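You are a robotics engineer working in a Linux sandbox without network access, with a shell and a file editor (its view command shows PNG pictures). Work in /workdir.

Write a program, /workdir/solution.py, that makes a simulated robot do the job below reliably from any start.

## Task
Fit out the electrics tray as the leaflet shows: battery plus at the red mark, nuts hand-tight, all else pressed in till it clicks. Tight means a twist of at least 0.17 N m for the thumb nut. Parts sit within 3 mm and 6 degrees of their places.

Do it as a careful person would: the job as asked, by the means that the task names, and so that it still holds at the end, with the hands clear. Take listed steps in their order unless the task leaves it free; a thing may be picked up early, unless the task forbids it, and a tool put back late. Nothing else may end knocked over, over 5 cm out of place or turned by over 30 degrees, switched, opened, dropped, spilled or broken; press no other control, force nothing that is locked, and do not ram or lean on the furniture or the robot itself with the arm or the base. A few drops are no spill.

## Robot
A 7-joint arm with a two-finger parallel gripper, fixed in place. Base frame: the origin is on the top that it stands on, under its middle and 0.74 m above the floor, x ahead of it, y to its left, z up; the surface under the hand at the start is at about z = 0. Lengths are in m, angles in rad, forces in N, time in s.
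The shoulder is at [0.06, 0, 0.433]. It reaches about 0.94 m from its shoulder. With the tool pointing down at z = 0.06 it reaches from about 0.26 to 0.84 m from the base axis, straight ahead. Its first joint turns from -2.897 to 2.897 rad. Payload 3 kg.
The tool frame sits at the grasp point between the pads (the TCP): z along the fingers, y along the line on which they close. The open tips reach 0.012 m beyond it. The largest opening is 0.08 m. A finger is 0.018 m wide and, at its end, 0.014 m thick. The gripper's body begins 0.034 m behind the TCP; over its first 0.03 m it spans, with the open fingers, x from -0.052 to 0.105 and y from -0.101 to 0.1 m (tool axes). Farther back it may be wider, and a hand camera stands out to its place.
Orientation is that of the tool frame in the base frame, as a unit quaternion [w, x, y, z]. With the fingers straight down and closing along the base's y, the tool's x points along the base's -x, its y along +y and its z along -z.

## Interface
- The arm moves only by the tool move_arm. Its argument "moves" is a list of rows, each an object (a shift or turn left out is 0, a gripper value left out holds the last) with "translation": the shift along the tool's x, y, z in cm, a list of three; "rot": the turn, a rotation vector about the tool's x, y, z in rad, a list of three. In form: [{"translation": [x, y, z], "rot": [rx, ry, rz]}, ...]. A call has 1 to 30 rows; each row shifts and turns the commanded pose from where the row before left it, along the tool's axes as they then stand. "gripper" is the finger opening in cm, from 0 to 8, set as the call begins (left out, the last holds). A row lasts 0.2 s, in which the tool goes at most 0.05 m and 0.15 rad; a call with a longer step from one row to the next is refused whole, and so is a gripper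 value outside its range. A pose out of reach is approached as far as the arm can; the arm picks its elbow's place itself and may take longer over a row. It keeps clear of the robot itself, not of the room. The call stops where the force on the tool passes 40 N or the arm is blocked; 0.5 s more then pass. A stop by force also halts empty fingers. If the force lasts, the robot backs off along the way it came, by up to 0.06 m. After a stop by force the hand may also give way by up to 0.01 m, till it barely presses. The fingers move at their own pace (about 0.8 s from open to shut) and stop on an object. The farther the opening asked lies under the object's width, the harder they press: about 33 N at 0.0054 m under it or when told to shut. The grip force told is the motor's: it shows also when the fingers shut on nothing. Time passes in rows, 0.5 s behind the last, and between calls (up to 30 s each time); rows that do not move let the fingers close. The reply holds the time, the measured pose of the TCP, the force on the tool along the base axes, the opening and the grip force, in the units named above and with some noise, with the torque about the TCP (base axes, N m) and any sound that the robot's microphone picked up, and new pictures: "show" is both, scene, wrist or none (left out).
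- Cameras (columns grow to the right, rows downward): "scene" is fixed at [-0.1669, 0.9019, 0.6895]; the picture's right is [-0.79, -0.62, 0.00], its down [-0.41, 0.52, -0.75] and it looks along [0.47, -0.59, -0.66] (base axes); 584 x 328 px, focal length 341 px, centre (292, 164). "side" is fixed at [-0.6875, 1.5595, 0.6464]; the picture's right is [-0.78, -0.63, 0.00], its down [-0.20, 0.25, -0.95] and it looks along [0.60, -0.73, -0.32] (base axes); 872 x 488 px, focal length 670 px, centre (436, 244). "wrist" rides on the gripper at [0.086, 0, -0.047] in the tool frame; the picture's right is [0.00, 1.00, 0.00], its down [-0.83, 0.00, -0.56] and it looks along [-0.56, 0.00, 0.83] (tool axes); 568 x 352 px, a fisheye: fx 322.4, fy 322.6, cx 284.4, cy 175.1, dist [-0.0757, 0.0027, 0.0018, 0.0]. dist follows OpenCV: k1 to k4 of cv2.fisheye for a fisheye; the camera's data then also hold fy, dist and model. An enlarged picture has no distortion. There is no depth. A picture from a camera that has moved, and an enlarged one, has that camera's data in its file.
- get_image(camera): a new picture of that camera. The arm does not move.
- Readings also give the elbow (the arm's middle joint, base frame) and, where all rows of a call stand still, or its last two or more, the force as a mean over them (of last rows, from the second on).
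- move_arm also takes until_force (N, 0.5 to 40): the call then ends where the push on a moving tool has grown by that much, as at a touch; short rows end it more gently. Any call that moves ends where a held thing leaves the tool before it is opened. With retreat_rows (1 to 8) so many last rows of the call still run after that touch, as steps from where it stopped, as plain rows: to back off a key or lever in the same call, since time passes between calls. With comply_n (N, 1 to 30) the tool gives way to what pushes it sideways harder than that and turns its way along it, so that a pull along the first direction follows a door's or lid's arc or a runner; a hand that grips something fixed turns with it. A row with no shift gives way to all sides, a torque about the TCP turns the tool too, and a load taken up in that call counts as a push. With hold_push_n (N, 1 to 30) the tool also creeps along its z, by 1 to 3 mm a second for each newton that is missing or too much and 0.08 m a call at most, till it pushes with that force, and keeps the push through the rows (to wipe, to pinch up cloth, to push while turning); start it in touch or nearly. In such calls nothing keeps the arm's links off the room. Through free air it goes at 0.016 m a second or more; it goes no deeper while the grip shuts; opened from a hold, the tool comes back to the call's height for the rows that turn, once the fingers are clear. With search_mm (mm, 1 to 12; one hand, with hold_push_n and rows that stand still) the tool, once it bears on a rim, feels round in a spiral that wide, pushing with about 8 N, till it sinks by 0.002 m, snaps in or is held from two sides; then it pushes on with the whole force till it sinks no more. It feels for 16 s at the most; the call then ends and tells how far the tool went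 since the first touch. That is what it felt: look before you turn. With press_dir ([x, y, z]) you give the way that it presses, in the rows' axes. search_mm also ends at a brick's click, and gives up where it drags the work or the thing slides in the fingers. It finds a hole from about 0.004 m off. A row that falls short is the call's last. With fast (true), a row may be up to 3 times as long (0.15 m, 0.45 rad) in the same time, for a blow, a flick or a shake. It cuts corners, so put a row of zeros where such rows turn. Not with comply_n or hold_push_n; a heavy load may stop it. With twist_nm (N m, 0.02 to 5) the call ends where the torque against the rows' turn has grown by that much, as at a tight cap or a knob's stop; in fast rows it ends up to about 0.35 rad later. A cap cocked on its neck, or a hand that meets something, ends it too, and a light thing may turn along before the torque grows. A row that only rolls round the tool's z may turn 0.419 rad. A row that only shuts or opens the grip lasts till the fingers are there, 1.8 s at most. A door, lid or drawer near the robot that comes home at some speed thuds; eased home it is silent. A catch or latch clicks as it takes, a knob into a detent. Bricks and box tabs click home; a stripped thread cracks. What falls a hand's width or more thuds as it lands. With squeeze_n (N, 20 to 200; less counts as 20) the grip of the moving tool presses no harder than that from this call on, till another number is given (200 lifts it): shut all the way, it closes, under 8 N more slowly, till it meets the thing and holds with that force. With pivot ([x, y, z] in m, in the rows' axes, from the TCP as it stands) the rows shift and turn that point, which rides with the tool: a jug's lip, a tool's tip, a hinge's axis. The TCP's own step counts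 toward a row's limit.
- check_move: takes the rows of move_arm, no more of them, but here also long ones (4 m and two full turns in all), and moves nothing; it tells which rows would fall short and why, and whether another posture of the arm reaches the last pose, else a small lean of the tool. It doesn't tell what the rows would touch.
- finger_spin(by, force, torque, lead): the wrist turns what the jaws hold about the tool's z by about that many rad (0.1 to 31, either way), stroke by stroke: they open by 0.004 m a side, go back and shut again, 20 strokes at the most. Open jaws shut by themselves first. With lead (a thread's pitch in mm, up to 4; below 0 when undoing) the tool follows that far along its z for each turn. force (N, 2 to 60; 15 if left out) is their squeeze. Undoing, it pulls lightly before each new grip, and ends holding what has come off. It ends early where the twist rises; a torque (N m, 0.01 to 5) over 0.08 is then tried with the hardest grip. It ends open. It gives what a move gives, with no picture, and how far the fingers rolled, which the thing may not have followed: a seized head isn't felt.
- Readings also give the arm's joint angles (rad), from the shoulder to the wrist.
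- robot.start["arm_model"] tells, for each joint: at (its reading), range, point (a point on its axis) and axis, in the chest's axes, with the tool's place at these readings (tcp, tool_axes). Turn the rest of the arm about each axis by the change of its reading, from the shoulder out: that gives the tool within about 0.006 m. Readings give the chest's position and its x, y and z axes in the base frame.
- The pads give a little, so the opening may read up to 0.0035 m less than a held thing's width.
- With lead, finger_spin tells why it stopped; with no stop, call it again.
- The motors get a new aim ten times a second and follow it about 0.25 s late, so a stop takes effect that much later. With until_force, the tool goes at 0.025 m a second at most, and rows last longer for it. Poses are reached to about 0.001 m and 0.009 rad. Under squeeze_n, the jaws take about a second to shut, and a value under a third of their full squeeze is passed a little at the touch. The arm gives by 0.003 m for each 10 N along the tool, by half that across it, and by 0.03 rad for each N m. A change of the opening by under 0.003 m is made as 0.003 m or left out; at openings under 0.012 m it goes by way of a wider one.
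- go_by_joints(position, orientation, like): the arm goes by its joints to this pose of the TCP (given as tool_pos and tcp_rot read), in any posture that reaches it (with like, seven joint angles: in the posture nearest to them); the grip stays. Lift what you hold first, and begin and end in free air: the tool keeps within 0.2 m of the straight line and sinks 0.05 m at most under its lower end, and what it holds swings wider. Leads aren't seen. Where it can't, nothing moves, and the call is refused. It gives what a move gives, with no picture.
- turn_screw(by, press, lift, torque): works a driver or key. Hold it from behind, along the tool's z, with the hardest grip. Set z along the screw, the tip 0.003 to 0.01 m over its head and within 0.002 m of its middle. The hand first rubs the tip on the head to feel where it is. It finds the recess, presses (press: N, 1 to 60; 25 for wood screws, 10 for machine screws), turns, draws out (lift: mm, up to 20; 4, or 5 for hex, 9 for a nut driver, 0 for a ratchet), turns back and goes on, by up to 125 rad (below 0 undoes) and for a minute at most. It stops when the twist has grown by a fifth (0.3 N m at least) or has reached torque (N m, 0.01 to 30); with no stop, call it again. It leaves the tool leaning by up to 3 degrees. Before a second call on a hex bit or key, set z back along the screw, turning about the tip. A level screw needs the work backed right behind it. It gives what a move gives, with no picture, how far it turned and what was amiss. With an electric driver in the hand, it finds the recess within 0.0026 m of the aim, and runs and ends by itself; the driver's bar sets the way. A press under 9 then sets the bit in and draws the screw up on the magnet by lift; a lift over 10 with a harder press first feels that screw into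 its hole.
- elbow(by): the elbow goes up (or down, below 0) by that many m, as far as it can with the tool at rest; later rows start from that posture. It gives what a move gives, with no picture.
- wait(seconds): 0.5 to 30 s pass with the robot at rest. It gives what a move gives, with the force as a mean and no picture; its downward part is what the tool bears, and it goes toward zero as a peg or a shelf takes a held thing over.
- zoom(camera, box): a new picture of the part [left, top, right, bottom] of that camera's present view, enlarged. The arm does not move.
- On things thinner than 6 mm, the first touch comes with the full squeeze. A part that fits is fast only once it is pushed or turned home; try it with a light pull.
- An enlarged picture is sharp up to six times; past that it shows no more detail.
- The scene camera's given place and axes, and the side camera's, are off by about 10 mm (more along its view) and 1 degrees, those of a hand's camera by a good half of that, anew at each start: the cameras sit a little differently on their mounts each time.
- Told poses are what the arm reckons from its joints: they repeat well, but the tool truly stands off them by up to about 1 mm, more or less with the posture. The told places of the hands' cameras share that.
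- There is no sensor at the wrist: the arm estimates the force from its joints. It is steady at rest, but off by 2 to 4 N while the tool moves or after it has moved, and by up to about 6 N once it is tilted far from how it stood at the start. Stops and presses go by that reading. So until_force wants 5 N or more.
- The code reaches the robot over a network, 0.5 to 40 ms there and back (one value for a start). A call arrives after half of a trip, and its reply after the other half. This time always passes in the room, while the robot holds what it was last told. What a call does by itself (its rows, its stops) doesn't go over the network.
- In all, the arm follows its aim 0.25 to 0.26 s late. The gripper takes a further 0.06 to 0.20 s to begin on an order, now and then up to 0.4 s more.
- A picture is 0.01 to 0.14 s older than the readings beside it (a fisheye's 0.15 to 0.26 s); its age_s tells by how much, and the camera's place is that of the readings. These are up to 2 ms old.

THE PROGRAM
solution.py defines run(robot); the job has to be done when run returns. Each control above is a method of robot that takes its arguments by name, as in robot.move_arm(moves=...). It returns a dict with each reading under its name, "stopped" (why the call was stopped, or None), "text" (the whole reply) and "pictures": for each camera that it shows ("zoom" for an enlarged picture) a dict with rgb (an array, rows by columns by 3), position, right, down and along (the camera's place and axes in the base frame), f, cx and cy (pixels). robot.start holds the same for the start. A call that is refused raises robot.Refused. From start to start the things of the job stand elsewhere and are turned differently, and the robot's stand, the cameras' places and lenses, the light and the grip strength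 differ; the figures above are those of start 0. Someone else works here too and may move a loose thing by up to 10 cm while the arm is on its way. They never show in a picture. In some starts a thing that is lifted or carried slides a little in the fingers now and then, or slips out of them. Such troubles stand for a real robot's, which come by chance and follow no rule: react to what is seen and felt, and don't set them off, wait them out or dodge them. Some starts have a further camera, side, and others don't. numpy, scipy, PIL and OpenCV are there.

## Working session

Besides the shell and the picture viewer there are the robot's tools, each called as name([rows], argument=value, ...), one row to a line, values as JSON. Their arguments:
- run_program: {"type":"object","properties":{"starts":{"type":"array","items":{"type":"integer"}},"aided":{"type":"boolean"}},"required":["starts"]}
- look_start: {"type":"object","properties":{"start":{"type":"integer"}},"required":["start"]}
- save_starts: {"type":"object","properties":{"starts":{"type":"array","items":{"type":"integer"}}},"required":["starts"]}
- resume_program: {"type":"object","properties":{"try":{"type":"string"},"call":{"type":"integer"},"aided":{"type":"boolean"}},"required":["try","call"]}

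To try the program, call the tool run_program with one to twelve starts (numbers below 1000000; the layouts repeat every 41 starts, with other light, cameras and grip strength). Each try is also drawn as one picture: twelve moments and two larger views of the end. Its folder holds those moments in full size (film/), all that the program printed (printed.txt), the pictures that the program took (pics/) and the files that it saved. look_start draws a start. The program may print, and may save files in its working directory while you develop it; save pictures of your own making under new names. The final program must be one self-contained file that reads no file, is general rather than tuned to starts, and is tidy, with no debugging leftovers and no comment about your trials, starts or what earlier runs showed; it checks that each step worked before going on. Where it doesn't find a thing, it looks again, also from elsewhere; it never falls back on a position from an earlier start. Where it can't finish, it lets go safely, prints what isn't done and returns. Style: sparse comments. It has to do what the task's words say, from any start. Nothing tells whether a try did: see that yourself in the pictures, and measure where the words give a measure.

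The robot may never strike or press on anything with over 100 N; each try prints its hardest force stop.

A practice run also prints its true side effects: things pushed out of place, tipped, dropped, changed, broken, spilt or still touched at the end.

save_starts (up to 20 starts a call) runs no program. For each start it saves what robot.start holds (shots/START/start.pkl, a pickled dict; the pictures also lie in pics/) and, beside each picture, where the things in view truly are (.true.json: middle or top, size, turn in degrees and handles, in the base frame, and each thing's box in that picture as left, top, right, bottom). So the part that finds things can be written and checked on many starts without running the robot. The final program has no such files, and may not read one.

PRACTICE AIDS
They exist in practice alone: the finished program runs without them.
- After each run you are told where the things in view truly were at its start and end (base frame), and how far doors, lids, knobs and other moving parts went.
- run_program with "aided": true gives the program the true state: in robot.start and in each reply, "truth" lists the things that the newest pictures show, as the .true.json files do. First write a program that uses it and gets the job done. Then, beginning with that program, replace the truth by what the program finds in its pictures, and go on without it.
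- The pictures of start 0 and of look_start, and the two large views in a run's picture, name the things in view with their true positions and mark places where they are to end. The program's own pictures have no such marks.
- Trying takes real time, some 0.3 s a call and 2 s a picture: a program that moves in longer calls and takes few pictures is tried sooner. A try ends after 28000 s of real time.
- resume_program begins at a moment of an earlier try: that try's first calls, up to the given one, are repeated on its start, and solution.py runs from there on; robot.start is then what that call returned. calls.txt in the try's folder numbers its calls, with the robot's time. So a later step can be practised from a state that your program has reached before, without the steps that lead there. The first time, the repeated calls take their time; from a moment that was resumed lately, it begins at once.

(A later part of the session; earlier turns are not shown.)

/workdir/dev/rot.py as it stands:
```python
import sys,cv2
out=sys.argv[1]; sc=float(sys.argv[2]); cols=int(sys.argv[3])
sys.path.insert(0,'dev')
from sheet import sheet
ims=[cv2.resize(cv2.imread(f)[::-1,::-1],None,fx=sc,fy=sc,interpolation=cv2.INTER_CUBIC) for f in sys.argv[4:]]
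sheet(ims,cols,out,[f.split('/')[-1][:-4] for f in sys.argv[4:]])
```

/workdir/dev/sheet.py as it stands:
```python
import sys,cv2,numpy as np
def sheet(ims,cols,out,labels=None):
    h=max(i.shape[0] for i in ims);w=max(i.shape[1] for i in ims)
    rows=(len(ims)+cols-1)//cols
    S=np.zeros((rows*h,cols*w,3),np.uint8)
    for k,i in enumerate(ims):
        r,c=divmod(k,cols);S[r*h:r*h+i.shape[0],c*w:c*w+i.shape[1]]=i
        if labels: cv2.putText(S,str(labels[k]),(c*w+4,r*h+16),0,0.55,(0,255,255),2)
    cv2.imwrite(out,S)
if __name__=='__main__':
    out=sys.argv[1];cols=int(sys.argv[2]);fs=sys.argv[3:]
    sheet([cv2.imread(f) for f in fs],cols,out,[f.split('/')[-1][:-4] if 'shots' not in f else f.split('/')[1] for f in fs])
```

run_program(starts=[3], aided=true)

```text
start 3: the program ran to its end; ended at 33 s after 32 calls; force stops 0; side effects: el fuse on the floor; picture: runs/013_start3/film.png
truly, at the start (base frame, m): scooter battery middle [0.395, 0.645, 0.056], turned -90.0 degrees; hold-down bar middle [0.325, 0.645, 0.022], turned -90.0 degrees; five amp fuse middle [0.308, 0.155, 0.012], turned -11.0 degrees; ten amp fuse middle [0.307, 0.126, 0.012], turned -97.0 degrees; fifteen amp fuse middle [0.388, 0.024, 0.012], turned -83.0 degrees; ten amp fuse middle [0.426, 0.125, 0.012], turned 14.0 degrees; twenty amp fuse middle [0.275, 0.169, 0.018], turned -90.0 degrees; thirty amp fuse middle [0.332, 0.159, 0.012], turned 176.0 degrees; thumb nut middle [0.23, 0.694, 0.017], turned 175.0 degrees; thumb nut middle [0.261, 0.571, 0.017], turned -142.0 degrees; terminal cap middle [0.142, 0.66, 0.008], turned 25.0 degrees; terminal cap middle [0.253, 0.616, 0.017], turned 60.0 degrees; square relay middle [0.417, 0.278, 0.021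], turned -8.0 degrees; square relay middle [0.372, 0.157, 0.021], turned -6.0 degrees; ignition unit middle [0.482, 0.467, 0.012], turned -11.0 degrees; finned regulator middle [0.4, 0.08, 0.028], turned -90.0 degrees
truly, at the end (base frame, m): scooter battery middle [0.395, 0.645, 0.056], turned -90.0 degrees; hold-down bar middle [0.325, 0.645, 0.022], turned -90.0 degrees; five amp fuse middle [0.308, 0.155, 0.012], turned -11.0 degrees; ten amp fuse middle [0.307, 0.126, 0.012], turned -97.0 degrees; fifteen amp fuse middle [-0.687, 0.201, -0.737], turned -83.0 degrees; ten amp fuse middle [0.426, 0.125, 0.012], turned 14.0 degrees; twenty amp fuse middle [0.275, 0.169, 0.018], turned -90.0 degrees; thumb nut middle [0.23, 0.694, 0.017], turned 175.0 degrees; thumb nut middle [0.261, 0.571, 0.017], turned -142.0 degrees; terminal cap middle [0.142, 0.66, 0.008], turned 25.0 degrees; terminal cap middle [0.253, 0.616, 0.017], turned 60.0 degrees; square relay middle [0.417, 0.278, 0.021], turned -8.0 degrees; square relay middle [0.372, 0.157, 0.021], turned -6.0 degrees; ignition unit middle [0.482, 0.467, 0.012], turned -11.0 degrees; finned regulator middle [0.4, 0.08, 0.028], turned -90.0 degrees; round flasher middle [0.335, 0.06, 0.03], turned -90.0 degrees
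 q [1.54, 0.76, -0.0, 2.25, 0.03, 0.14, -1.64] 
go t 15.6 [79.8, 500.4, 13.2] err [-0.2, 0.4, 0.4] 0.002 F [-0.5, 0.7, 3.0] g 0.0178 33.2 q [1.54, 0.81, -0.0, 2.22, 0.03, 0.12, -1.63] 
grip t 16.5 [79.8, 500.1, 13.0] err [-0.2, 0.1, 0.2] 0.002 F [-0.4, 0.5, 1.4] g 0.0349 0.1 q [1.54, 0.81, -0.0, 2.22, 0.03, 0.12, -1.63] 
go t 17.2 [80.1, 499.6, 50.0] err [0.1, -0.4, 0.0] 0.002 F [-0.2, 0.1, 1.1] g 0.0349 0.0 q [1.54, 0.7, -0.0, 2.28, 0.01, 0.16, -1.62] 
[ 2.89556245e-03 -3.54604128e-19 -1.47178707e-02]
jump t 19.5 [76.1, 500.0, 135.1] err [-0.0, 0.0, -0.1] 0.003 F [-0.2, 0.1, -1.7] g 0.0349 0.1 q [1.74, 0.58, 0.01, 2.16, -1.09, 0.98, -0.48] 
   wanted [1.77, 0.58, -0.02, 2.17, -1.08, 0.97, -0.49] 0.05813648876243612
go t 20.8 [75.6, 500.0, 35.2] err [-0.5, 0.0, -0.0] 0.004 F [-1.0, 1.5, -1.0] g 0.0349 0.1 q [1.75, 0.84, 0.0, 2.01, -1.16, 0.92, -0.36] 
go t 22.1 [75.7, 500.2, 15.3] err [-0.4, 0.2, 0.1] 0.004 F [-1.7, 1.8, -1.0] g 0.0349 0.1 q [1.75, 0.9, -0.0, 1.98, -1.18, 0.91, -0.34] 
grip t 23.0 [75.5, 500.1, 15.5] err [-0.6, 0.1, 0.3] 0.005 F [-1.7, 1.7, 0.3] g 0.0178 32.9 q [1.75, 0.9, -0.0, 1.98, -1.18, 0.91, -0.34] 
go t 24.2 [75.8, 499.3, 135.8] err [-0.3, -0.7, 0.6] 0.004 F [-0.4, 1.3, 0.9] g 0.0178 33.4 q [1.74, 0.57, 0.02, 2.16, -1.09, 0.98, -0.48] 
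[([0.081, 0.5, 0.123], -139.0, 91, [0.12, 0.126])]
jump t 28.5 [79.5, 500.1, 149.9] err [-0.5, 0.1, -0.1] 0.005 F [0.5, 0.4, 0.6] g 0.0178 33.3 q [1.3, 0.52, 0.05, 2.19, 0.94, 0.89, -2.57] 
   wanted [1.35, 0.52, -0.01, 2.19, 0.97, 0.92, -2.59] 0.047194707760006296
[([0.066, 0.5, 0.144], 0.0, 1, [0.135, 0.154])] [0.0795 0.5001 0.1499]
go t 29.7 [79.8, 499.8, 49.5] err [-0.2, -0.2, -0.5] 0.01 F [-5.7, 1.1, 8.3] g 0.0178 32.9 q [1.29, 0.78, 0.08, 2.06, 1.01, 0.79, -2.7] 
go t 30.6 [79.8, 499.8, 49.6] err [-0.2, -0.2, 34.6] 0.012 F [-0.6, 2.0, 4.5] g 0.0178 32.8 q [1.29, 0.78, 0.08, 2.06, 1.01, 0.79, -2.7] ["stopped in row 2: the force on the tool changed by as much as was asked; the commanded pose now lies on the row's line, as far along as the tool got"]
[([0.067, 0.5, 0.044], 0.0, 1, [0.035, 0.054])] [0.0798 0.4998 0.0496]
grip t 31.7 [80.0, 500.0, 50.0] err [0.2, 0.2, 0.4] 0.007 F [-0.5, 2.8, 4.3] g 0.0298 0.1 q [1.28, 0.78, 0.08, 2.06, 1.01, 0.79, -2.7] 
go t 32.6 [80.7, 499.5, 100.0] err [0.9, -0.3, 0.4] 0.011 F [-0.4, 2.4, 1.7] g 0.0298 0.2 q [1.27, 0.65, 0.09, 2.14, 0.97, 0.83, -2.64] ['heard: thud, thud, thud, thud']
[([-0.687, 0.201, -0.737], -83.0, 90, [-0.74, -0.735])] [0.0807 0.4995 0.1   ]
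```

```bash
cd /workdir; R=$(ls -d runs/* | tail -1); python3 dev/rot.py viz/a.png 0.55 5 $R/pics/*zoom.png; head -c 2500 $R/printed.txt
```

```text
jump t 3.1 [388.3, 24.9, 200.0] err [0.3, 0.0, 0.0] 0.004 F [-1.2, 2.4, 1.4] g 0.08 0.0 q [0.07, -0.08, 0.01, 2.95, 0.0, 0.27, -0.89] 
   wanted [0.05, -0.08, 0.03, 2.95, 0.01, 0.27, -0.89] 0.5040118223717966
grip t 4.4 [388.0, 24.8, 200.0] err [-0.0, -0.1, 0.0] 0.004 F [-0.5, 2.5, 1.5] g 0.0298 0.1 q [0.07, -0.08, 0.01, 2.95, -0.0, 0.27, -0.88] 
go t 5.7 [388.0, 24.9, 39.8] err [-0.0, 0.0, -0.2] 0.005 F [-0.5, 2.4, 1.0] g 0.0298 0.2 q [0.09, 0.63, -0.02, 2.75, -0.03, -0.24, -0.86] 
go t 7.1 [388.5, 24.9, 22.4] err [0.5, 0.0, 0.6] 0.004 F [-2.0, 1.5, 0.6] g 0.0298 0.1 q [0.09, 0.7, -0.02, 2.72, -0.03, -0.28, -0.86] 
grip t 8.2 [388.5, 25.0, 22.4] err [0.5, 0.1, 0.6] 0.004 F [-2.0, 1.6, 0.6] g 0.0178 32.9 q [0.09, 0.7, -0.02, 2.72, -0.03, -0.28, -0.86] 
go t 9.6 [387.6, 25.0, 200.8] err [-0.4, 0.1, 0.8] 0.004 F [-0.3, 0.2, 1.1] g 0.0178 33.5 q [0.03, -0.08, 0.05, 2.95, 0.01, 0.28, -0.89] 
jump t 12.8 [79.5, 500.2, 200.1] err [-0.5, 0.2, 0.1] 0.002 F [-2.5, 0.2, -0.4] g 0.0178 33.2 q [1.56, 0.28, -0.02, 2.4, 0.02, 0.46, -1.62] 
   wanted [1.53, 0.28, -0.0, 2.4, 0.0, 0.46, -1.61] 1.976931507165542e-06
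go t 14.2 [80.0, 499.4, 30.3] err [0.0, -0.6, 0.3] 0.003 F [-0.1, 1.0, -0.8] g 0.0178 32.7 q [1.54, 0.76, -0.0, 2.25, 0.03, 0.14, -1.64] 
go t 15.6 [79.8, 500.4, 13.2] err [-0.2, 0.4, 0.4] 0.002 F [-0.5, 0.7, 3.0] g 0.0178 33.2 q [1.54, 0.81, -0.0, 2.22, 0.03, 0.12, -1.63] 
grip t 16.5 [79.8, 500.1, 13.0] err [-0.2, 0.1, 0.2] 0.002 F [-0.4, 0.5, 1.4] g 0.0349 0.1 q [1.54, 0.81, -0.0, 2.22, 0.03, 0.12, -1.63] 
go t 17.2 [80.1, 499.6, 50.0] err [0.1, -0.4, 0.0] 0.002 F [-0.2, 0.1, 1.1] g 0.0349 0.0 q [1.54, 0.7, -0.0, 2.28, 0.01, 0.16, -1.62] 
[ 2.89556245e-03 -3.54604128e-19 -1.47178707e-02]
jump t 19.5 [76.1, 500.0, 135.1] err [-0.0, 0.0, -0.1] 0.003 F [-0.2, 0.1, -1.7] g 0.0349 0.1 q [1.74, 0.58, 0.01, 2.16, -1.09, 0.98, -0.48] 
   wanted [1.77, 0.58, -0.02, 2.17, -1.08, 0.97, -0.49] 0.05813648876243612
go t 20.8 [75.6, 500.0, 35.2] err [-0.5, 0.0, -0.0] 0.004 F [-1.0, 1.5, -1.0] g 0.0349 0.1 q [1.75, 0.84, 0.0, 2.01, -1.16, 0.92, -0.36] 
go t 22.1 [75.7, 500.2, 15.3] err [-0.4, 0.2, 0.1] 0.004 F [-1.7, 1.8, -1.0] g 0.0349 0.1 q [1.75, 0.9, -0.0, 1.98, -1.18, 0.91, -0.34] 
grip t 23.0 [75.5, 500.1, 15.5] err [-0.6, 0.1, 0.3] 0.005 F [-1.7, 1.7, 0.3] g 0.0178 32.9 q [1.75, 0.9, -0.0, 1.98, -1.18, 0.91, -0.34] 
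go t 24.2 [75.8, 499.3, 135.8] err [-0.3, -0.7, 0.6] 0.004 F [-0.4, 1.3, 0.9] g 0.0178 33.4 q [1.74, 0.57, 0.02, 2.16, -1.09, 0.98, -0.48] 
[([0.081, 0.5,
```

View /workdir/viz/a.png

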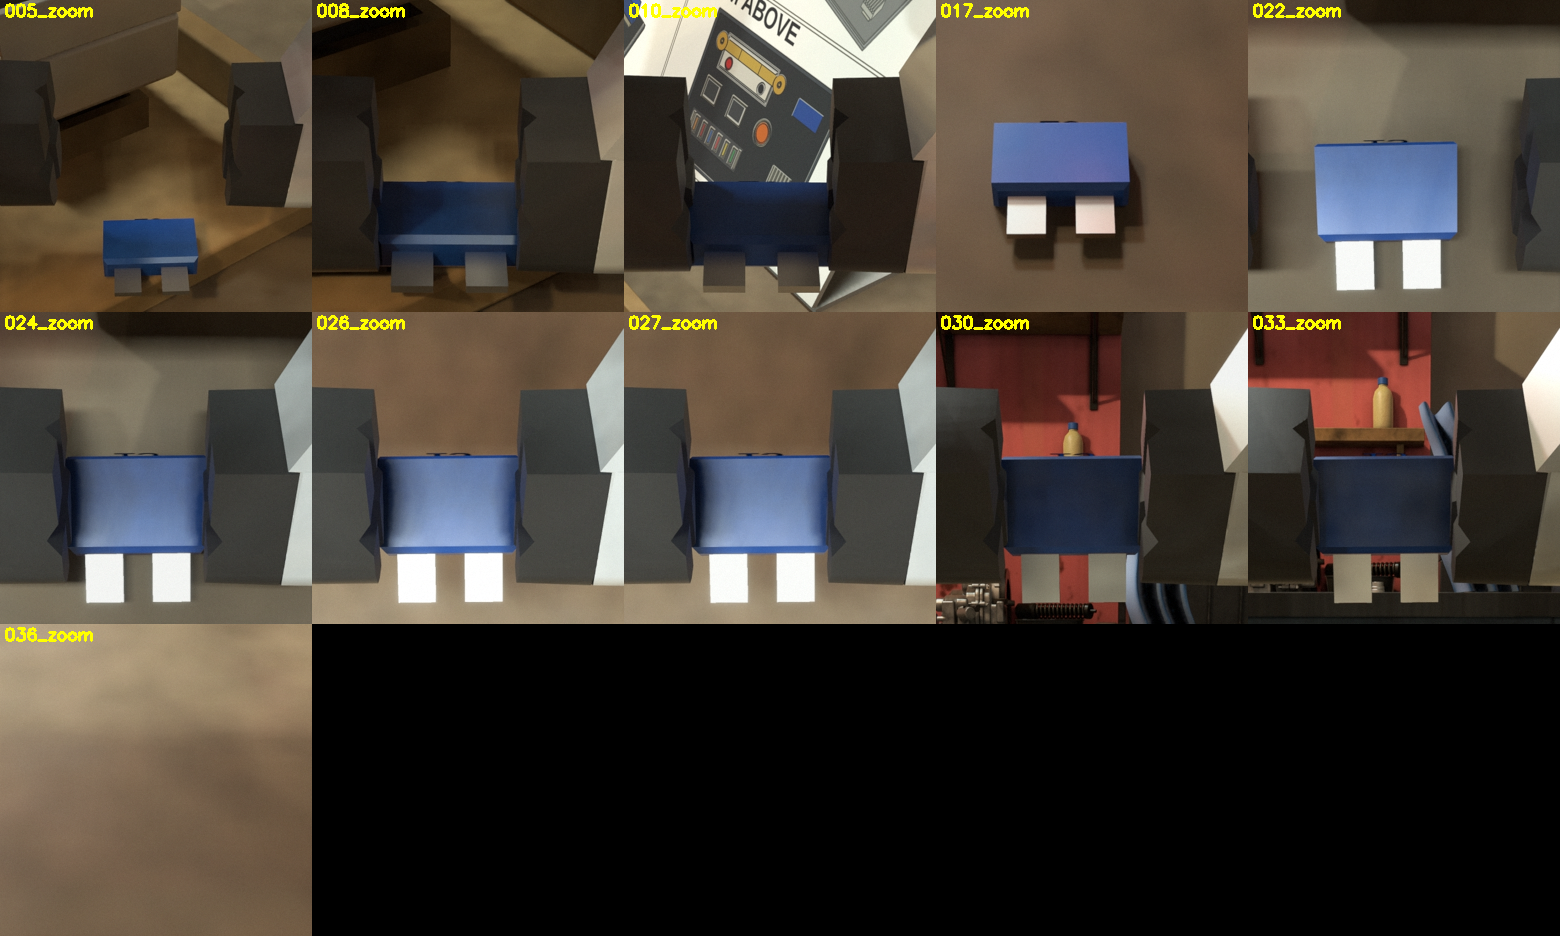

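```bash
cd /workdir; ls; ls dev runs; cat dev/lib0.py dev/kin0.py dev/exp0.py
```

```text
dev
pics
runs
shots
solution.py
start0
viz
dev:
BP.pkl
ba.py
ba3.pkl
exp0.py
handgrid.py
kin0.py
lib0.py
meas.py
pics3.pkl
rot.py
sheet.py
stats.py
t1.py
t2.py
t3.py
t4.py
t5.py
t6.py
t7.py
tmp.pkl
truths.py
util.py

runs:
002_start1
005_start3
006_start3
007_start3
008_start3
009_start3
010_start3
011_start3
012_start3
013_start3
import numpy as np, cv2, pickle
from scipy.spatial.transform import Rotation as Rot
def quat_R(q): return Rot.from_quat([q[1],q[2],q[3],q[0]]).as_matrix()
def R_quat(R):
    q=Rot.from_matrix(R).as_quat(); return [float(q[3]),float(q[0]),float(q[1]),float(q[2])]
def Rz(a): return Rot.from_rotvec([0,0,a]).as_matrix()
def Ry(a): return Rot.from_rotvec([0,a,0]).as_matrix()
def Rx(a): return Rot.from_rotvec([a,0,0]).as_matrix()
DOWN=np.diag([-1.,1,-1])
class Arm:
    def __init__(s,robot):
        s.r=robot; s.last=robot.start
        s.p=np.array(robot.start['tool_pos']); s.R=quat_R(robot.start['tcp_rot'])
    def rows(s,p,R,step=0.045,turn=0.14):
        p=np.array(p,float)
        rv=Rot.from_matrix(s.R.T@R).as_rotvec()
        n=int(max(1,np.ceil(np.linalg.norm(p-s.p)/step),np.ceil(np.linalg.norm(rv)/turn)))
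        out=[];Rc=s.R
        for i in range(n):
            out.append({'translation':(Rc.T@(p-s.p)/n*100).tolist(),'rot':(rv/n).tolist()})
            Rc=Rc@Rot.from_rotvec(rv/n).as_matrix()
        return out
    def go(s,p,R=None,**k):
        R=s.R if R is None else R
        rows=s.rows(p,R,**{a:k.pop(a) for a in('step','turn') if a in k})
        while rows:
            r=s.r.move_arm(moves=rows[:30],**k); rows=rows[30:]
        s.p=np.array(p,float); s.R=R; s.last=r
        print('go',np.round(p,4),r['tool_pos'],r['stopped'],r['joint angles'])
        return r
def save(name,pic):
    pickle.dump(pic,open(name+'.pkl','wb'))
def project(pic,P):
    P=np.atleast_2d(P)-pic['position']
    x,y,z=P@pic['right'],P@pic['down'],P@pic['along']
    if pic.get('model')=='fisheye':
        r=np.hypot(x,y); th=np.arctan2(r,z); k=pic['dist']
        d=th*(1+k[0]*th**2+k[1]*th**4+k[2]*th**6+k[3]*th**8)/np.maximum(r,1e-9)
        return np.c_[pic['f']*x*d+pic['cx'],pic['fy']*y*d+pic['cy']]
    return np.c_[pic['f']*x/z+pic['cx'],pic['f']*y/z+pic['cy']]
CAMP=np.array([0.086,0,-0.047]); CAMA=np.array([-0.5627,0,0.8266])
def zoom_at(robot,pic,P,half):
    u,v=project(pic,P)[0]
    u=np.clip(u,half,568-half); v=np.clip(v,half,352-half)
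    return robot.zoom(camera='wrist',box=[int(u-half),int(v-half),int(u+half),int(v+half)])
def rot(axis, a):
    a = np.asarray(a, float); R = np.zeros(a.shape + (3, 3))
    i, j = (axis + 1) % 3, (axis + 2) % 3
    R[..., axis, axis] = 1; R[..., i, i] = R[..., j, j] = np.cos(a)
    R[..., j, i] = np.sin(a); R[..., i, j] = -np.sin(a)
    return R
class Kin:
    S = np.array([0.06, 0, 0.433]); UP = np.array([0.0825, 0, 0.316]); FORE = np.array([-0.0825, 0, 0.384]); HAND = np.array([-0.088, 0, 0.207])
    def __init__(s, start):
        s.lo, s.hi = np.array(start['arm_model']['range']).T if 'arm_model' in start else np.array([[-2.86234, 2.86234], [-1.72788, 1.72788], [-2.86234, 2.86234], [0.10472, 3.03687], [-2.86234, 2.86234], [-0.57596, 3.12414], [-3.64774, 2.07694]]).T
    def fk(s, q):
        q = np.moveaxis(np.asarray(q), -1, 0)
        R3 = rot(2, q[0]) @ rot(1, q[1]) @ rot(2, q[2]); R4 = R3 @ rot(1, q[3]); R5 = R4 @ rot(2, q[4]); R6 = R5 @ rot(1, q[5])
        E = s.S + R3 @ s.UP; W = E + R4 @ s.FORE
        return W + R6 @ s.HAND, R6 @ rot(2, q[6])
    def all(s, p, R):
        q7 = np.linspace(s.lo[6], s.hi[6], 240)
        R6 = R @ rot(2, -q7); v = p - R6 @ s.HAND - s.S
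        a, b = np.linalg.norm(s.UP), np.linalg.norm(s.FORE)
        with np.errstate(invalid='ignore'):
            q4 = np.arccos(((v * v).sum(1) - a * a - b * b) / (2 * a * b)) + np.arccos(s.UP @ s.FORE / a / b)
            w = rot(1, -q4) @ s.UP + s.FORE; v6 = np.einsum('nji,nj->ni', R6, v)
            q5 = np.arcsin(-v6[:, 1] / w[:, 0])
        q5 = np.stack([q5, np.sign(q5) * np.pi - q5])
        q6 = (np.arctan2(w[:, 0] * np.cos(q5), w[:, 2]) - np.arctan2(v6[:, 0], v6[:, 2]) + 2) % (2 * np.pi) - 2
        R3 = R6 @ rot(1, -q6) @ rot(2, -q5) @ rot(1, -q4)
        k = np.array([1, -1])[:, None, None]
        q = np.stack(np.broadcast_arrays(np.arctan2(k * R3[..., 1, 2], k * R3[..., 0, 2]), k * np.arccos(np.clip(R3[..., 2, 2], -1, 1)), np.arctan2(k * R3[..., 2, 1], -k * R3[..., 2, 0]), q4, q5, q6, q7), -1).reshape(-1, 7)
        return q[((q > s.lo) & (q < s.hi)).all(1)]
    def ik(s, p, R):
        q = s.all(p, R)
        if not len(q): return np.zeros((1,7)), 99
        m = np.minimum(q - s.lo, s.hi - q)
        c = 0.3*q[:, 2] ** 2 + (np.sin(q[:,1])*np.sin(q[:,2]))**2 + 0.05 * q[:, 4] ** 2 + 20 * (np.maximum(0.25 - m, 0) ** 2).sum(1)
        return q[[c.argmin()]], c.min()
class Arm:
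    def __init__(s,robot):
        s.r=robot; s.k=Kin(robot.start); s.take(robot.start); s.p,s.R=s.mp,s.mR; s.v=True
    def take(s,r):
        s.last=r; s.mp=np.array(r['tool_pos']); s.mR=quat_R(r['tcp_rot']); s.q=np.array(r['joint angles'])
    def say(s,tag,r):
        known=('t','tool_pos','tcp_rot','ft_force','wrist_torque','grip_width','finger_force','joint angles','elbow','chest position','chest axes','joints allow','mean force','stops so far')
        ex=[l for l in r['text'].split('\n') if not l.startswith(known)]
        print(tag,'t',r['t'],np.round(s.mp*1000,1).tolist(),'err',np.round((s.mp-s.p)*1000,1).tolist(),round(float(np.linalg.norm(Rot.from_matrix(s.R.T@s.mR).as_rotvec())),3),'F',r['ft_force'],'g',r['grip_width'],r['finger_force'],'q',np.round(s.q,2).tolist(),ex or '')
    def rows(s,p,R,step=0.045,turn=0.14):
        p=np.array(p,float)
        rv=Rot.from_matrix(s.R.T@R).as_rotvec()
        n=int(max(1,np.ceil(np.linalg.norm(p-s.p)/step),np.ceil(np.linalg.norm(rv)/turn)))
        out=[];Rc=s.R
        for i in range(n):
            out.append({'translation':(Rc.T@(p-s.p)/n*100).tolist(),'rot':(rv/n).tolist()})
            Rc=Rc@Rot.from_rotvec(rv/n).as_matrix()
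        return out
    def go(s,p,R=None,**k):
        R=s.R if R is None else R
        rows=s.rows(p,R,**{a:k.pop(a) for a in('step','turn') if a in k})
        r=s.r.move_arm(moves=rows,**k)
        s.p=np.array(p,float); s.R=R; s.take(r); s.say('go',r)
        if r['stopped'] or 'commanded pose' in r['text']: s.p,s.R=s.mp,s.mR
        return r
    def grip(s,g,**k):
        r=s.r.move_arm(moves=[{}],gripper=g,**k); s.take(r); s.say('grip',r); return r
    def jump(s,p,R):
        q,e=s.k.ik(np.array(p,float),R)
        try: r=s.r.go_by_joints(position=[float(x) for x in p],orientation=R_quat(R),like=q[0].tolist())
        except s.r.Refused as x: print('refused',x,q,e); return
        s.p=np.array(p,float); s.R=R; s.take(r); s.say('jump',r); print('   wanted',np.round(q[0],2).tolist(),e)
        return r
    def snap(s,P=None,half=60):
        pic=getattr(s,'pic',None)
        if P is None: P=s.mp
        c=s.mR.T@(np.array(P)-s.mp)
        u,v=project(dict(position=CAMP,right=np.array([0,1,0.]),down=np.array([-0.8266,0,-0.5627]),along=CAMA,f=322.4,fy=322.4,cx=284,cy=175,dist=[-0.0757,0.0027,0.0018,0],model='fisheye'),c)[0]
        u=np.clip(u,half,568-half); v=np.clip(v,half,352-half)
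        return s.r.zoom(camera='wrist',box=[int(u-half),int(v-half),int(u+half),int(v+half)])
    def far(s,P,half=40,cam='side'):
        pic=s.r.start['pictures'][cam];u,v=project(pic,P)[0];H,W=pic['rgb'].shape[:2]
        u=np.clip(u,half*1.8,W-half*1.8); v=np.clip(v,half,H-half)
        return s.r.zoom(camera=cam,box=[int(u-half*1.8),int(v-half),int(u+half*1.8),int(v+half)])
def truth(r,name): return [(t['centre'],t['yaw'],t['tilt'],t['foot_top_z']) for t in r['truth'] if name in t['name']]
```

```bash
cd /workdir; sed -n '/^def run/,$p' solution.py; cat runs/013_start3/calls.txt | cut -c1-220; cat dev/util.py dev/truths.py dev/rot.py
```

```text
def run(robot):
    A=Arm(robot)
    d=RB@[0.82,-0.57,0]; yaw=np.arctan2(d[1],d[0])+np.pi   # camera on the blade side
    R=Rz(yaw)@DOWN
    A.jump(B(0.3538,0.1041,0.2),R); A.grip(3.0)
    A.go(B(0.3538,0.1041,0.04)); A.snap(half=70);A.go(B(0.3538,0.1041,0.0218),step=0.005); A.grip(0); A.snap(half=50)
    A.go(B(0.3538,0.1041,0.2)); A.snap(half=50)
    S=np.array([0.08,0.5,0]); R=Rz(np.pi)@DOWN   # blades toward +x
    A.jump(S+[0,0,0.2],R); A.go(S+[0,0,0.03]);A.go(S+[0,0,0.0128],step=0.005); A.grip(3.5);A.go(S+[0,0,0.05]); A.snap(S,half=50)
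    th=np.radians(48)
    R=Rz(np.pi)@Ry(th)@DOWN
    corner=R@[-0.009,0,0.012]; print(corner)
    P=S+[-0.001,0,0.0005]-corner
    A.jump(P+[0,0,0.12],R); A.go(P+[0,0,0.02]);A.go(P,step=0.005); A.snap(half=50); A.grip(0); A.snap(half=50)
    r=A.go(P+[0,0,0.12]); A.snap(half=50); print(truth(A.snap(half=50),'fifteen'))
    R=Rz(np.pi)@Ry(th-np.pi/2)@DOWN
    A.jump(S+[0,0,0.15],R);z=A.snap(half=50); print(truth(z,'fifteen'),A.mp)
    A.go(S+[0,0,0.05]);A.go(S+[0,0,0.015],until_force=5,step=0.002);z=A.snap(half=50); print(truth(z,'fifteen'),A.mp)
    A.grip(3); A.go(A.p+[0,0,0.05]);z=A.snap(S,half=50); print(truth(z,'fifteen'),A.mp)
1 3.1 s go_by_joints
2 4.4 s move_arm
3 5.7 s move_arm
4 5.8 s zoom
5 7.1 s move_arm
6 8.2 s move_arm
7 8.2 s zoom
8 9.6 s move_arm
9 9.6 s zoom
10 12.8 s go_by_joints
11 14.2 s move_arm
12 15.6 s move_arm
13 16.5 s move_arm
14 17.2 s move_arm
15 17.2 s zoom
16 19.5 s go_by_joints
17 20.8 s move_arm
18 22.1 s move_arm
19 22.1 s zoom
20 23.0 s move_arm
21 23.0 s zoom
22 24.2 s move_arm
23 24.2 s zoom
24 24.2 s zoom
25 28.5 s go_by_joints
26 28.5 s zoom
27 29.7 s move_arm
28 30.6 s move_arm
29 30.6 s zoom
30 31.7 s move_arm
31 32.6 s move_arm
32 32.6 s zoom
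import sys,json,glob,cv2,numpy as np
sys.path.insert(0,'/workdir/dev')
from lib0 import *
from sheet import sheet
def loadpic(f):
    f=f[:-4] if f.endswith('.png') else f
    d=json.load(open(f+'.json'))
    p={k:(np.array(v) if isinstance(v,list) else v) for k,v in d.items()}
    p['rgb']=cv2.imread(f+'.png')[:,:,::-1].copy()
    return p
def ortho(pic,org,yaw,x0,x1,y0,y1,z,res):
    xs=np.arange(x0,x1,res); ys=np.arange(y1,y0,-res)
    X,Y=np.meshgrid(xs,ys)
    P=np.c_[X.ravel(),Y.ravel(),np.full(X.size,z)]@Rz(yaw).T+[org[0],org[1],0]
    uv=project(pic,P).astype(np.float32).reshape(*X.shape,2)
    return cv2.remap(pic['rgb'],uv[...,0]-0.5,uv[...,1]-0.5,cv2.INTER_CUBIC)[:,:,::-1].copy()
def grid(im,x0,x1,y0,y1,res,step=0.01):
    for x in np.arange(np.ceil(x0/step)*step,x1,step):
        for y in np.arange(np.ceil(y0/step)*step,y1,step):
            cv2.circle(im,(int(round((x-x0)/res)),int(round((y1-y)/res))),1,(0,255,0) if round(x*1000)%50 and round(y*1000)%50 else (0,0,255),-1)
    return im
def ray(pic,uv):
    uv=np.atleast_2d(uv).astype(float);x=(uv[:,0]-pic['cx'])/pic['f'];y=(uv[:,1]-pic['cy'])/pic.get('fy',pic['f'])
    if pic.get('model')=='fisheye':
        r=np.hypot(x,y);th=r.copy();k=pic['dist']
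        for _ in range(10): th=r/(1+k[0]*th**2+k[1]*th**4+k[2]*th**6+k[3]*th**8)
        s=np.tan(th)/np.maximum(r,1e-9);x,y=x*s,y*s
    d=x[:,None]*pic['right']+y[:,None]*pic['down']+pic['along']
    return d/np.linalg.norm(d,axis=1)[:,None]
def onz(pic,uv,z):
    d=ray(pic,uv);return pic['position']+d*((z-pic['position'][2])/d[:,2])[:,None]
def triang(obs):
    A=np.zeros((3,3));b=np.zeros(3)
    for p,uv in obs:
        d=ray(p,uv)[0];M=np.eye(3)-np.outer(d,d);A+=M;b+=M@p['position']
    return np.linalg.solve(A,b)
import json,glob,sys,pickle
def load(s):
    T={}
    for c in ['scene','side','wrist']:
        try: d=json.load(open(f'shots/{s}/pics/000_{c}.true.json'))
        except Exception: continue
        for t in d['things']:
            T[(t['name'],tuple(t['centre']))]=t
    return list(T.values())
if __name__=='__main__':
    for s in sys.argv[1:]:
        d=pickle.load(open(f'shots/{s}/start.pkl','rb'))
        print('== start',s,d['tool_pos'],d['tcp_rot'],list(d['pictures']),d['chest position'])
        for t in sorted(load(s),key=lambda t:t['name']):
            print('  %-20s'%t['name'],t['centre'],'yaw',t['yaw'],'tilt',t['tilt'],t['foot_top_z'],{k:v for k,v in t.items() if k not in('name','centre','yaw','tilt','foot_top_z','box','size')} or '')
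import sys,cv2
out=sys.argv[1]; sc=float(sys.argv[2]); cols=int(sys.argv[3])
sys.path.insert(0,'dev')
from sheet import sheet
ims=[cv2.resize(cv2.imread(f)[::-1,::-1],None,fx=sc,fy=sc,interpolation=cv2.INTER_CUBIC) for f in sys.argv[4:]]
sheet(ims,cols,out,[f.split('/')[-1][:-4] for f in sys.argv[4:]])
```

View /workdir/start0/pics/000_scene.png

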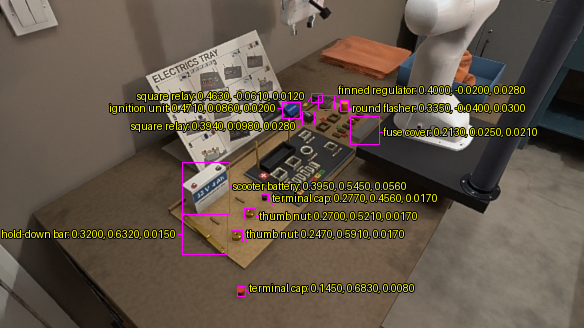

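```bash
cd /workdir; sed -n '1,/^def run/p' solution.py | tail -8; ls runs/013_start3 runs/013_start3/*; python3 dev/truths.py 3; cat runs/013_start3/printed.txt | cut -c1-330 | tail -14
```

```text
    def far(s,P,half=40,cam='side'):
        pic=s.r.start['pictures'][cam];u,v=project(pic,P)[0];H,W=pic['rgb'].shape[:2]
        u=np.clip(u,half*1.8,W-half*1.8); v=np.clip(v,half,H-half)
        return s.r.zoom(camera=cam,box=[int(u-half*1.8),int(v-half),int(u+half*1.8),int(v+half)])
def truth(r,name): return [(t['centre'],t['yaw'],t['tilt'],t['foot_top_z']) for t in r['truth'] if name in t['name']]
O=np.array([0.2839,0.3787,0]);RB=Rz(-np.pi/2)
def B(*p): return O+RB@np.array(p)
def run(robot):
runs/013_start3/calls.txt
runs/013_start3/film.png
runs/013_start3/printed.txt
runs/013_start3/solution.py

runs/013_start3:
calls.txt
film
film.png
pics
printed.txt
solution.py

runs/013_start3/film:
00_0s.png
01_0s.png
02_6s.png
03_6s.png
04_13s.png
05_13s.png
06_19s.png
07_19s.png
08_28s.png
09_28s.png
10_33s.png
11_33s.png

runs/013_start3/pics:
000_scene.json
000_scene.png
000_side.json
000_side.png
000_wrist.json
000_wrist.png
005_zoom.json
005_zoom.png
008_zoom.json
008_zoom.png
010_zoom.json
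010_zoom.png
017_zoom.json
017_zoom.png
022_zoom.json
022_zoom.png
024_zoom.json
024_zoom.png
026_zoom.json
026_zoom.png
027_zoom.json
027_zoom.png
030_zoom.json
030_zoom.png
033_zoom.json
033_zoom.png
036_zoom.json
036_zoom.png
== start 3 [0.3118, 0.3021, 0.2531] [0.0, 0.0, 1.0, 0.0] ['scene', 'wrist', 'side'] [-0.0001, -0.0001, 0.433]
  fifteen amp fuse     [0.388, 0.024, 0.012] yaw -83.0 tilt 90 [0.009, 0.014] 
  finned regulator     [0.4, 0.08, 0.028] yaw -90.0 tilt 0 [0.009, 0.047] 
  five amp fuse        [0.308, 0.155, 0.012] yaw -11.0 tilt 90 [0.009, 0.014] 
  hold-down bar        [0.325, 0.645, 0.022] yaw -90.0 tilt 0 [0.016, 0.028] 
  ignition unit        [0.482, 0.467, 0.012] yaw -11.0 tilt 90 [0.0, 0.023] 
  scooter battery      [0.395, 0.645, 0.056] yaw -90.0 tilt 0 [0.009, 0.103] 
  square relay         [0.417, 0.278, 0.021] yaw -8.0 tilt 90 [0.009, 0.033] 
  square relay         [0.372, 0.157, 0.021] yaw -6.0 tilt 90 [0.009, 0.033] 
  ten amp fuse         [0.307, 0.126, 0.012] yaw -97.0 tilt 90 [0.009, 0.014] 
  ten amp fuse         [0.426, 0.125, 0.012] yaw 14.0 tilt 90 [0.009, 0.014] 
  terminal cap         [0.142, 0.66, 0.008] yaw 25.0 tilt 0 [0.0, 0.015] 
  terminal cap         [0.253, 0.616, 0.017] yaw 60.0 tilt 0 [0.009, 0.024] 
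  thirty amp fuse      [0.332, 0.159, 0.012] yaw 176.0 tilt 90 [0.009, 0.014] 
  thumb nut            [0.23, 0.694, 0.017] yaw 175.0 tilt 0 [0.009, 0.024] 
  thumb nut            [0.261, 0.571, 0.017] yaw -142.0 tilt 0 [0.009, 0.024] 
  twenty amp fuse      [0.275, 0.169, 0.018] yaw -90.0 tilt 0 [0.009, 0.028] 
go t 20.8 [75.6, 500.0, 35.2] err [-0.5, 0.0, -0.0] 0.004 F [-1.0, 1.5, -1.0] g 0.0349 0.1 q [1.75, 0.84, 0.0, 2.01, -1.16, 0.92, -0.36] 
go t 22.1 [75.7, 500.2, 15.3] err [-0.4, 0.2, 0.1] 0.004 F [-1.7, 1.8, -1.0] g 0.0349 0.1 q [1.75, 0.9, -0.0, 1.98, -1.18, 0.91, -0.34] 
grip t 23.0 [75.5, 500.1, 15.5] err [-0.6, 0.1, 0.3] 0.005 F [-1.7, 1.7, 0.3] g 0.0178 32.9 q [1.75, 0.9, -0.0, 1.98, -1.18, 0.91, -0.34] 
go t 24.2 [75.8, 499.3, 135.8] err [-0.3, -0.7, 0.6] 0.004 F [-0.4, 1.3, 0.9] g 0.0178 33.4 q [1.74, 0.57, 0.02, 2.16, -1.09, 0.98, -0.48] 
[([0.081, 0.5, 0.123], -139.0, 91, [0.12, 0.126])]
jump t 28.5 [79.5, 500.1, 149.9] err [-0.5, 0.1, -0.1] 0.005 F [0.5, 0.4, 0.6] g 0.0178 33.3 q [1.3, 0.52, 0.05, 2.19, 0.94, 0.89, -2.57] 
   wanted [1.35, 0.52, -0.01, 2.19, 0.97, 0.92, -2.59] 0.047194707760006296
[([0.066, 0.5, 0.144], 0.0, 1, [0.135, 0.154])] [0.0795 0.5001 0.1499]
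go t 29.7 [79.8, 499.8, 49.5] err [-0.2, -0.2, -0.5] 0.01 F [-5.7, 1.1, 8.3] g 0.0178 32.9 q [1.29, 0.78, 0.08, 2.06, 1.01, 0.79, -2.7] 
go t 30.6 [79.8, 499.8, 49.6] err [-0.2, -0.2, 34.6] 0.012 F [-0.6, 2.0, 4.5] g 0.0178 32.8 q [1.29, 0.78, 0.08, 2.06, 1.01, 0.79, -2.7] ["stopped in row 2: the force on the tool changed by as much as was asked; the commanded pose now lies on the row's line, as far along as the tool got"]
[([0.067, 0.5, 0.044], 0.0, 1, [0.035, 0.054])] [0.0798 0.4998 0.0496]
grip t 31.7 [80.0, 500.0, 50.0] err [0.2, 0.2, 0.4] 0.007 F [-0.5, 2.8, 4.3] g 0.0298 0.1 q [1.28, 0.78, 0.08, 2.06, 1.01, 0.79, -2.7] 
go t 32.6 [80.7, 499.5, 100.0] err [0.9, -0.3, 0.4] 0.011 F [-0.4, 2.4, 1.7] g 0.0298 0.2 q [1.27, 0.65, 0.09, 2.14, 0.97, 0.83, -2.64] ['heard: thud, thud, thud, thud']
[([-0.687, 0.201, -0.737], -83.0, 90, [-0.74, -0.735])] [0.0807 0.4995 0.1   ]
```

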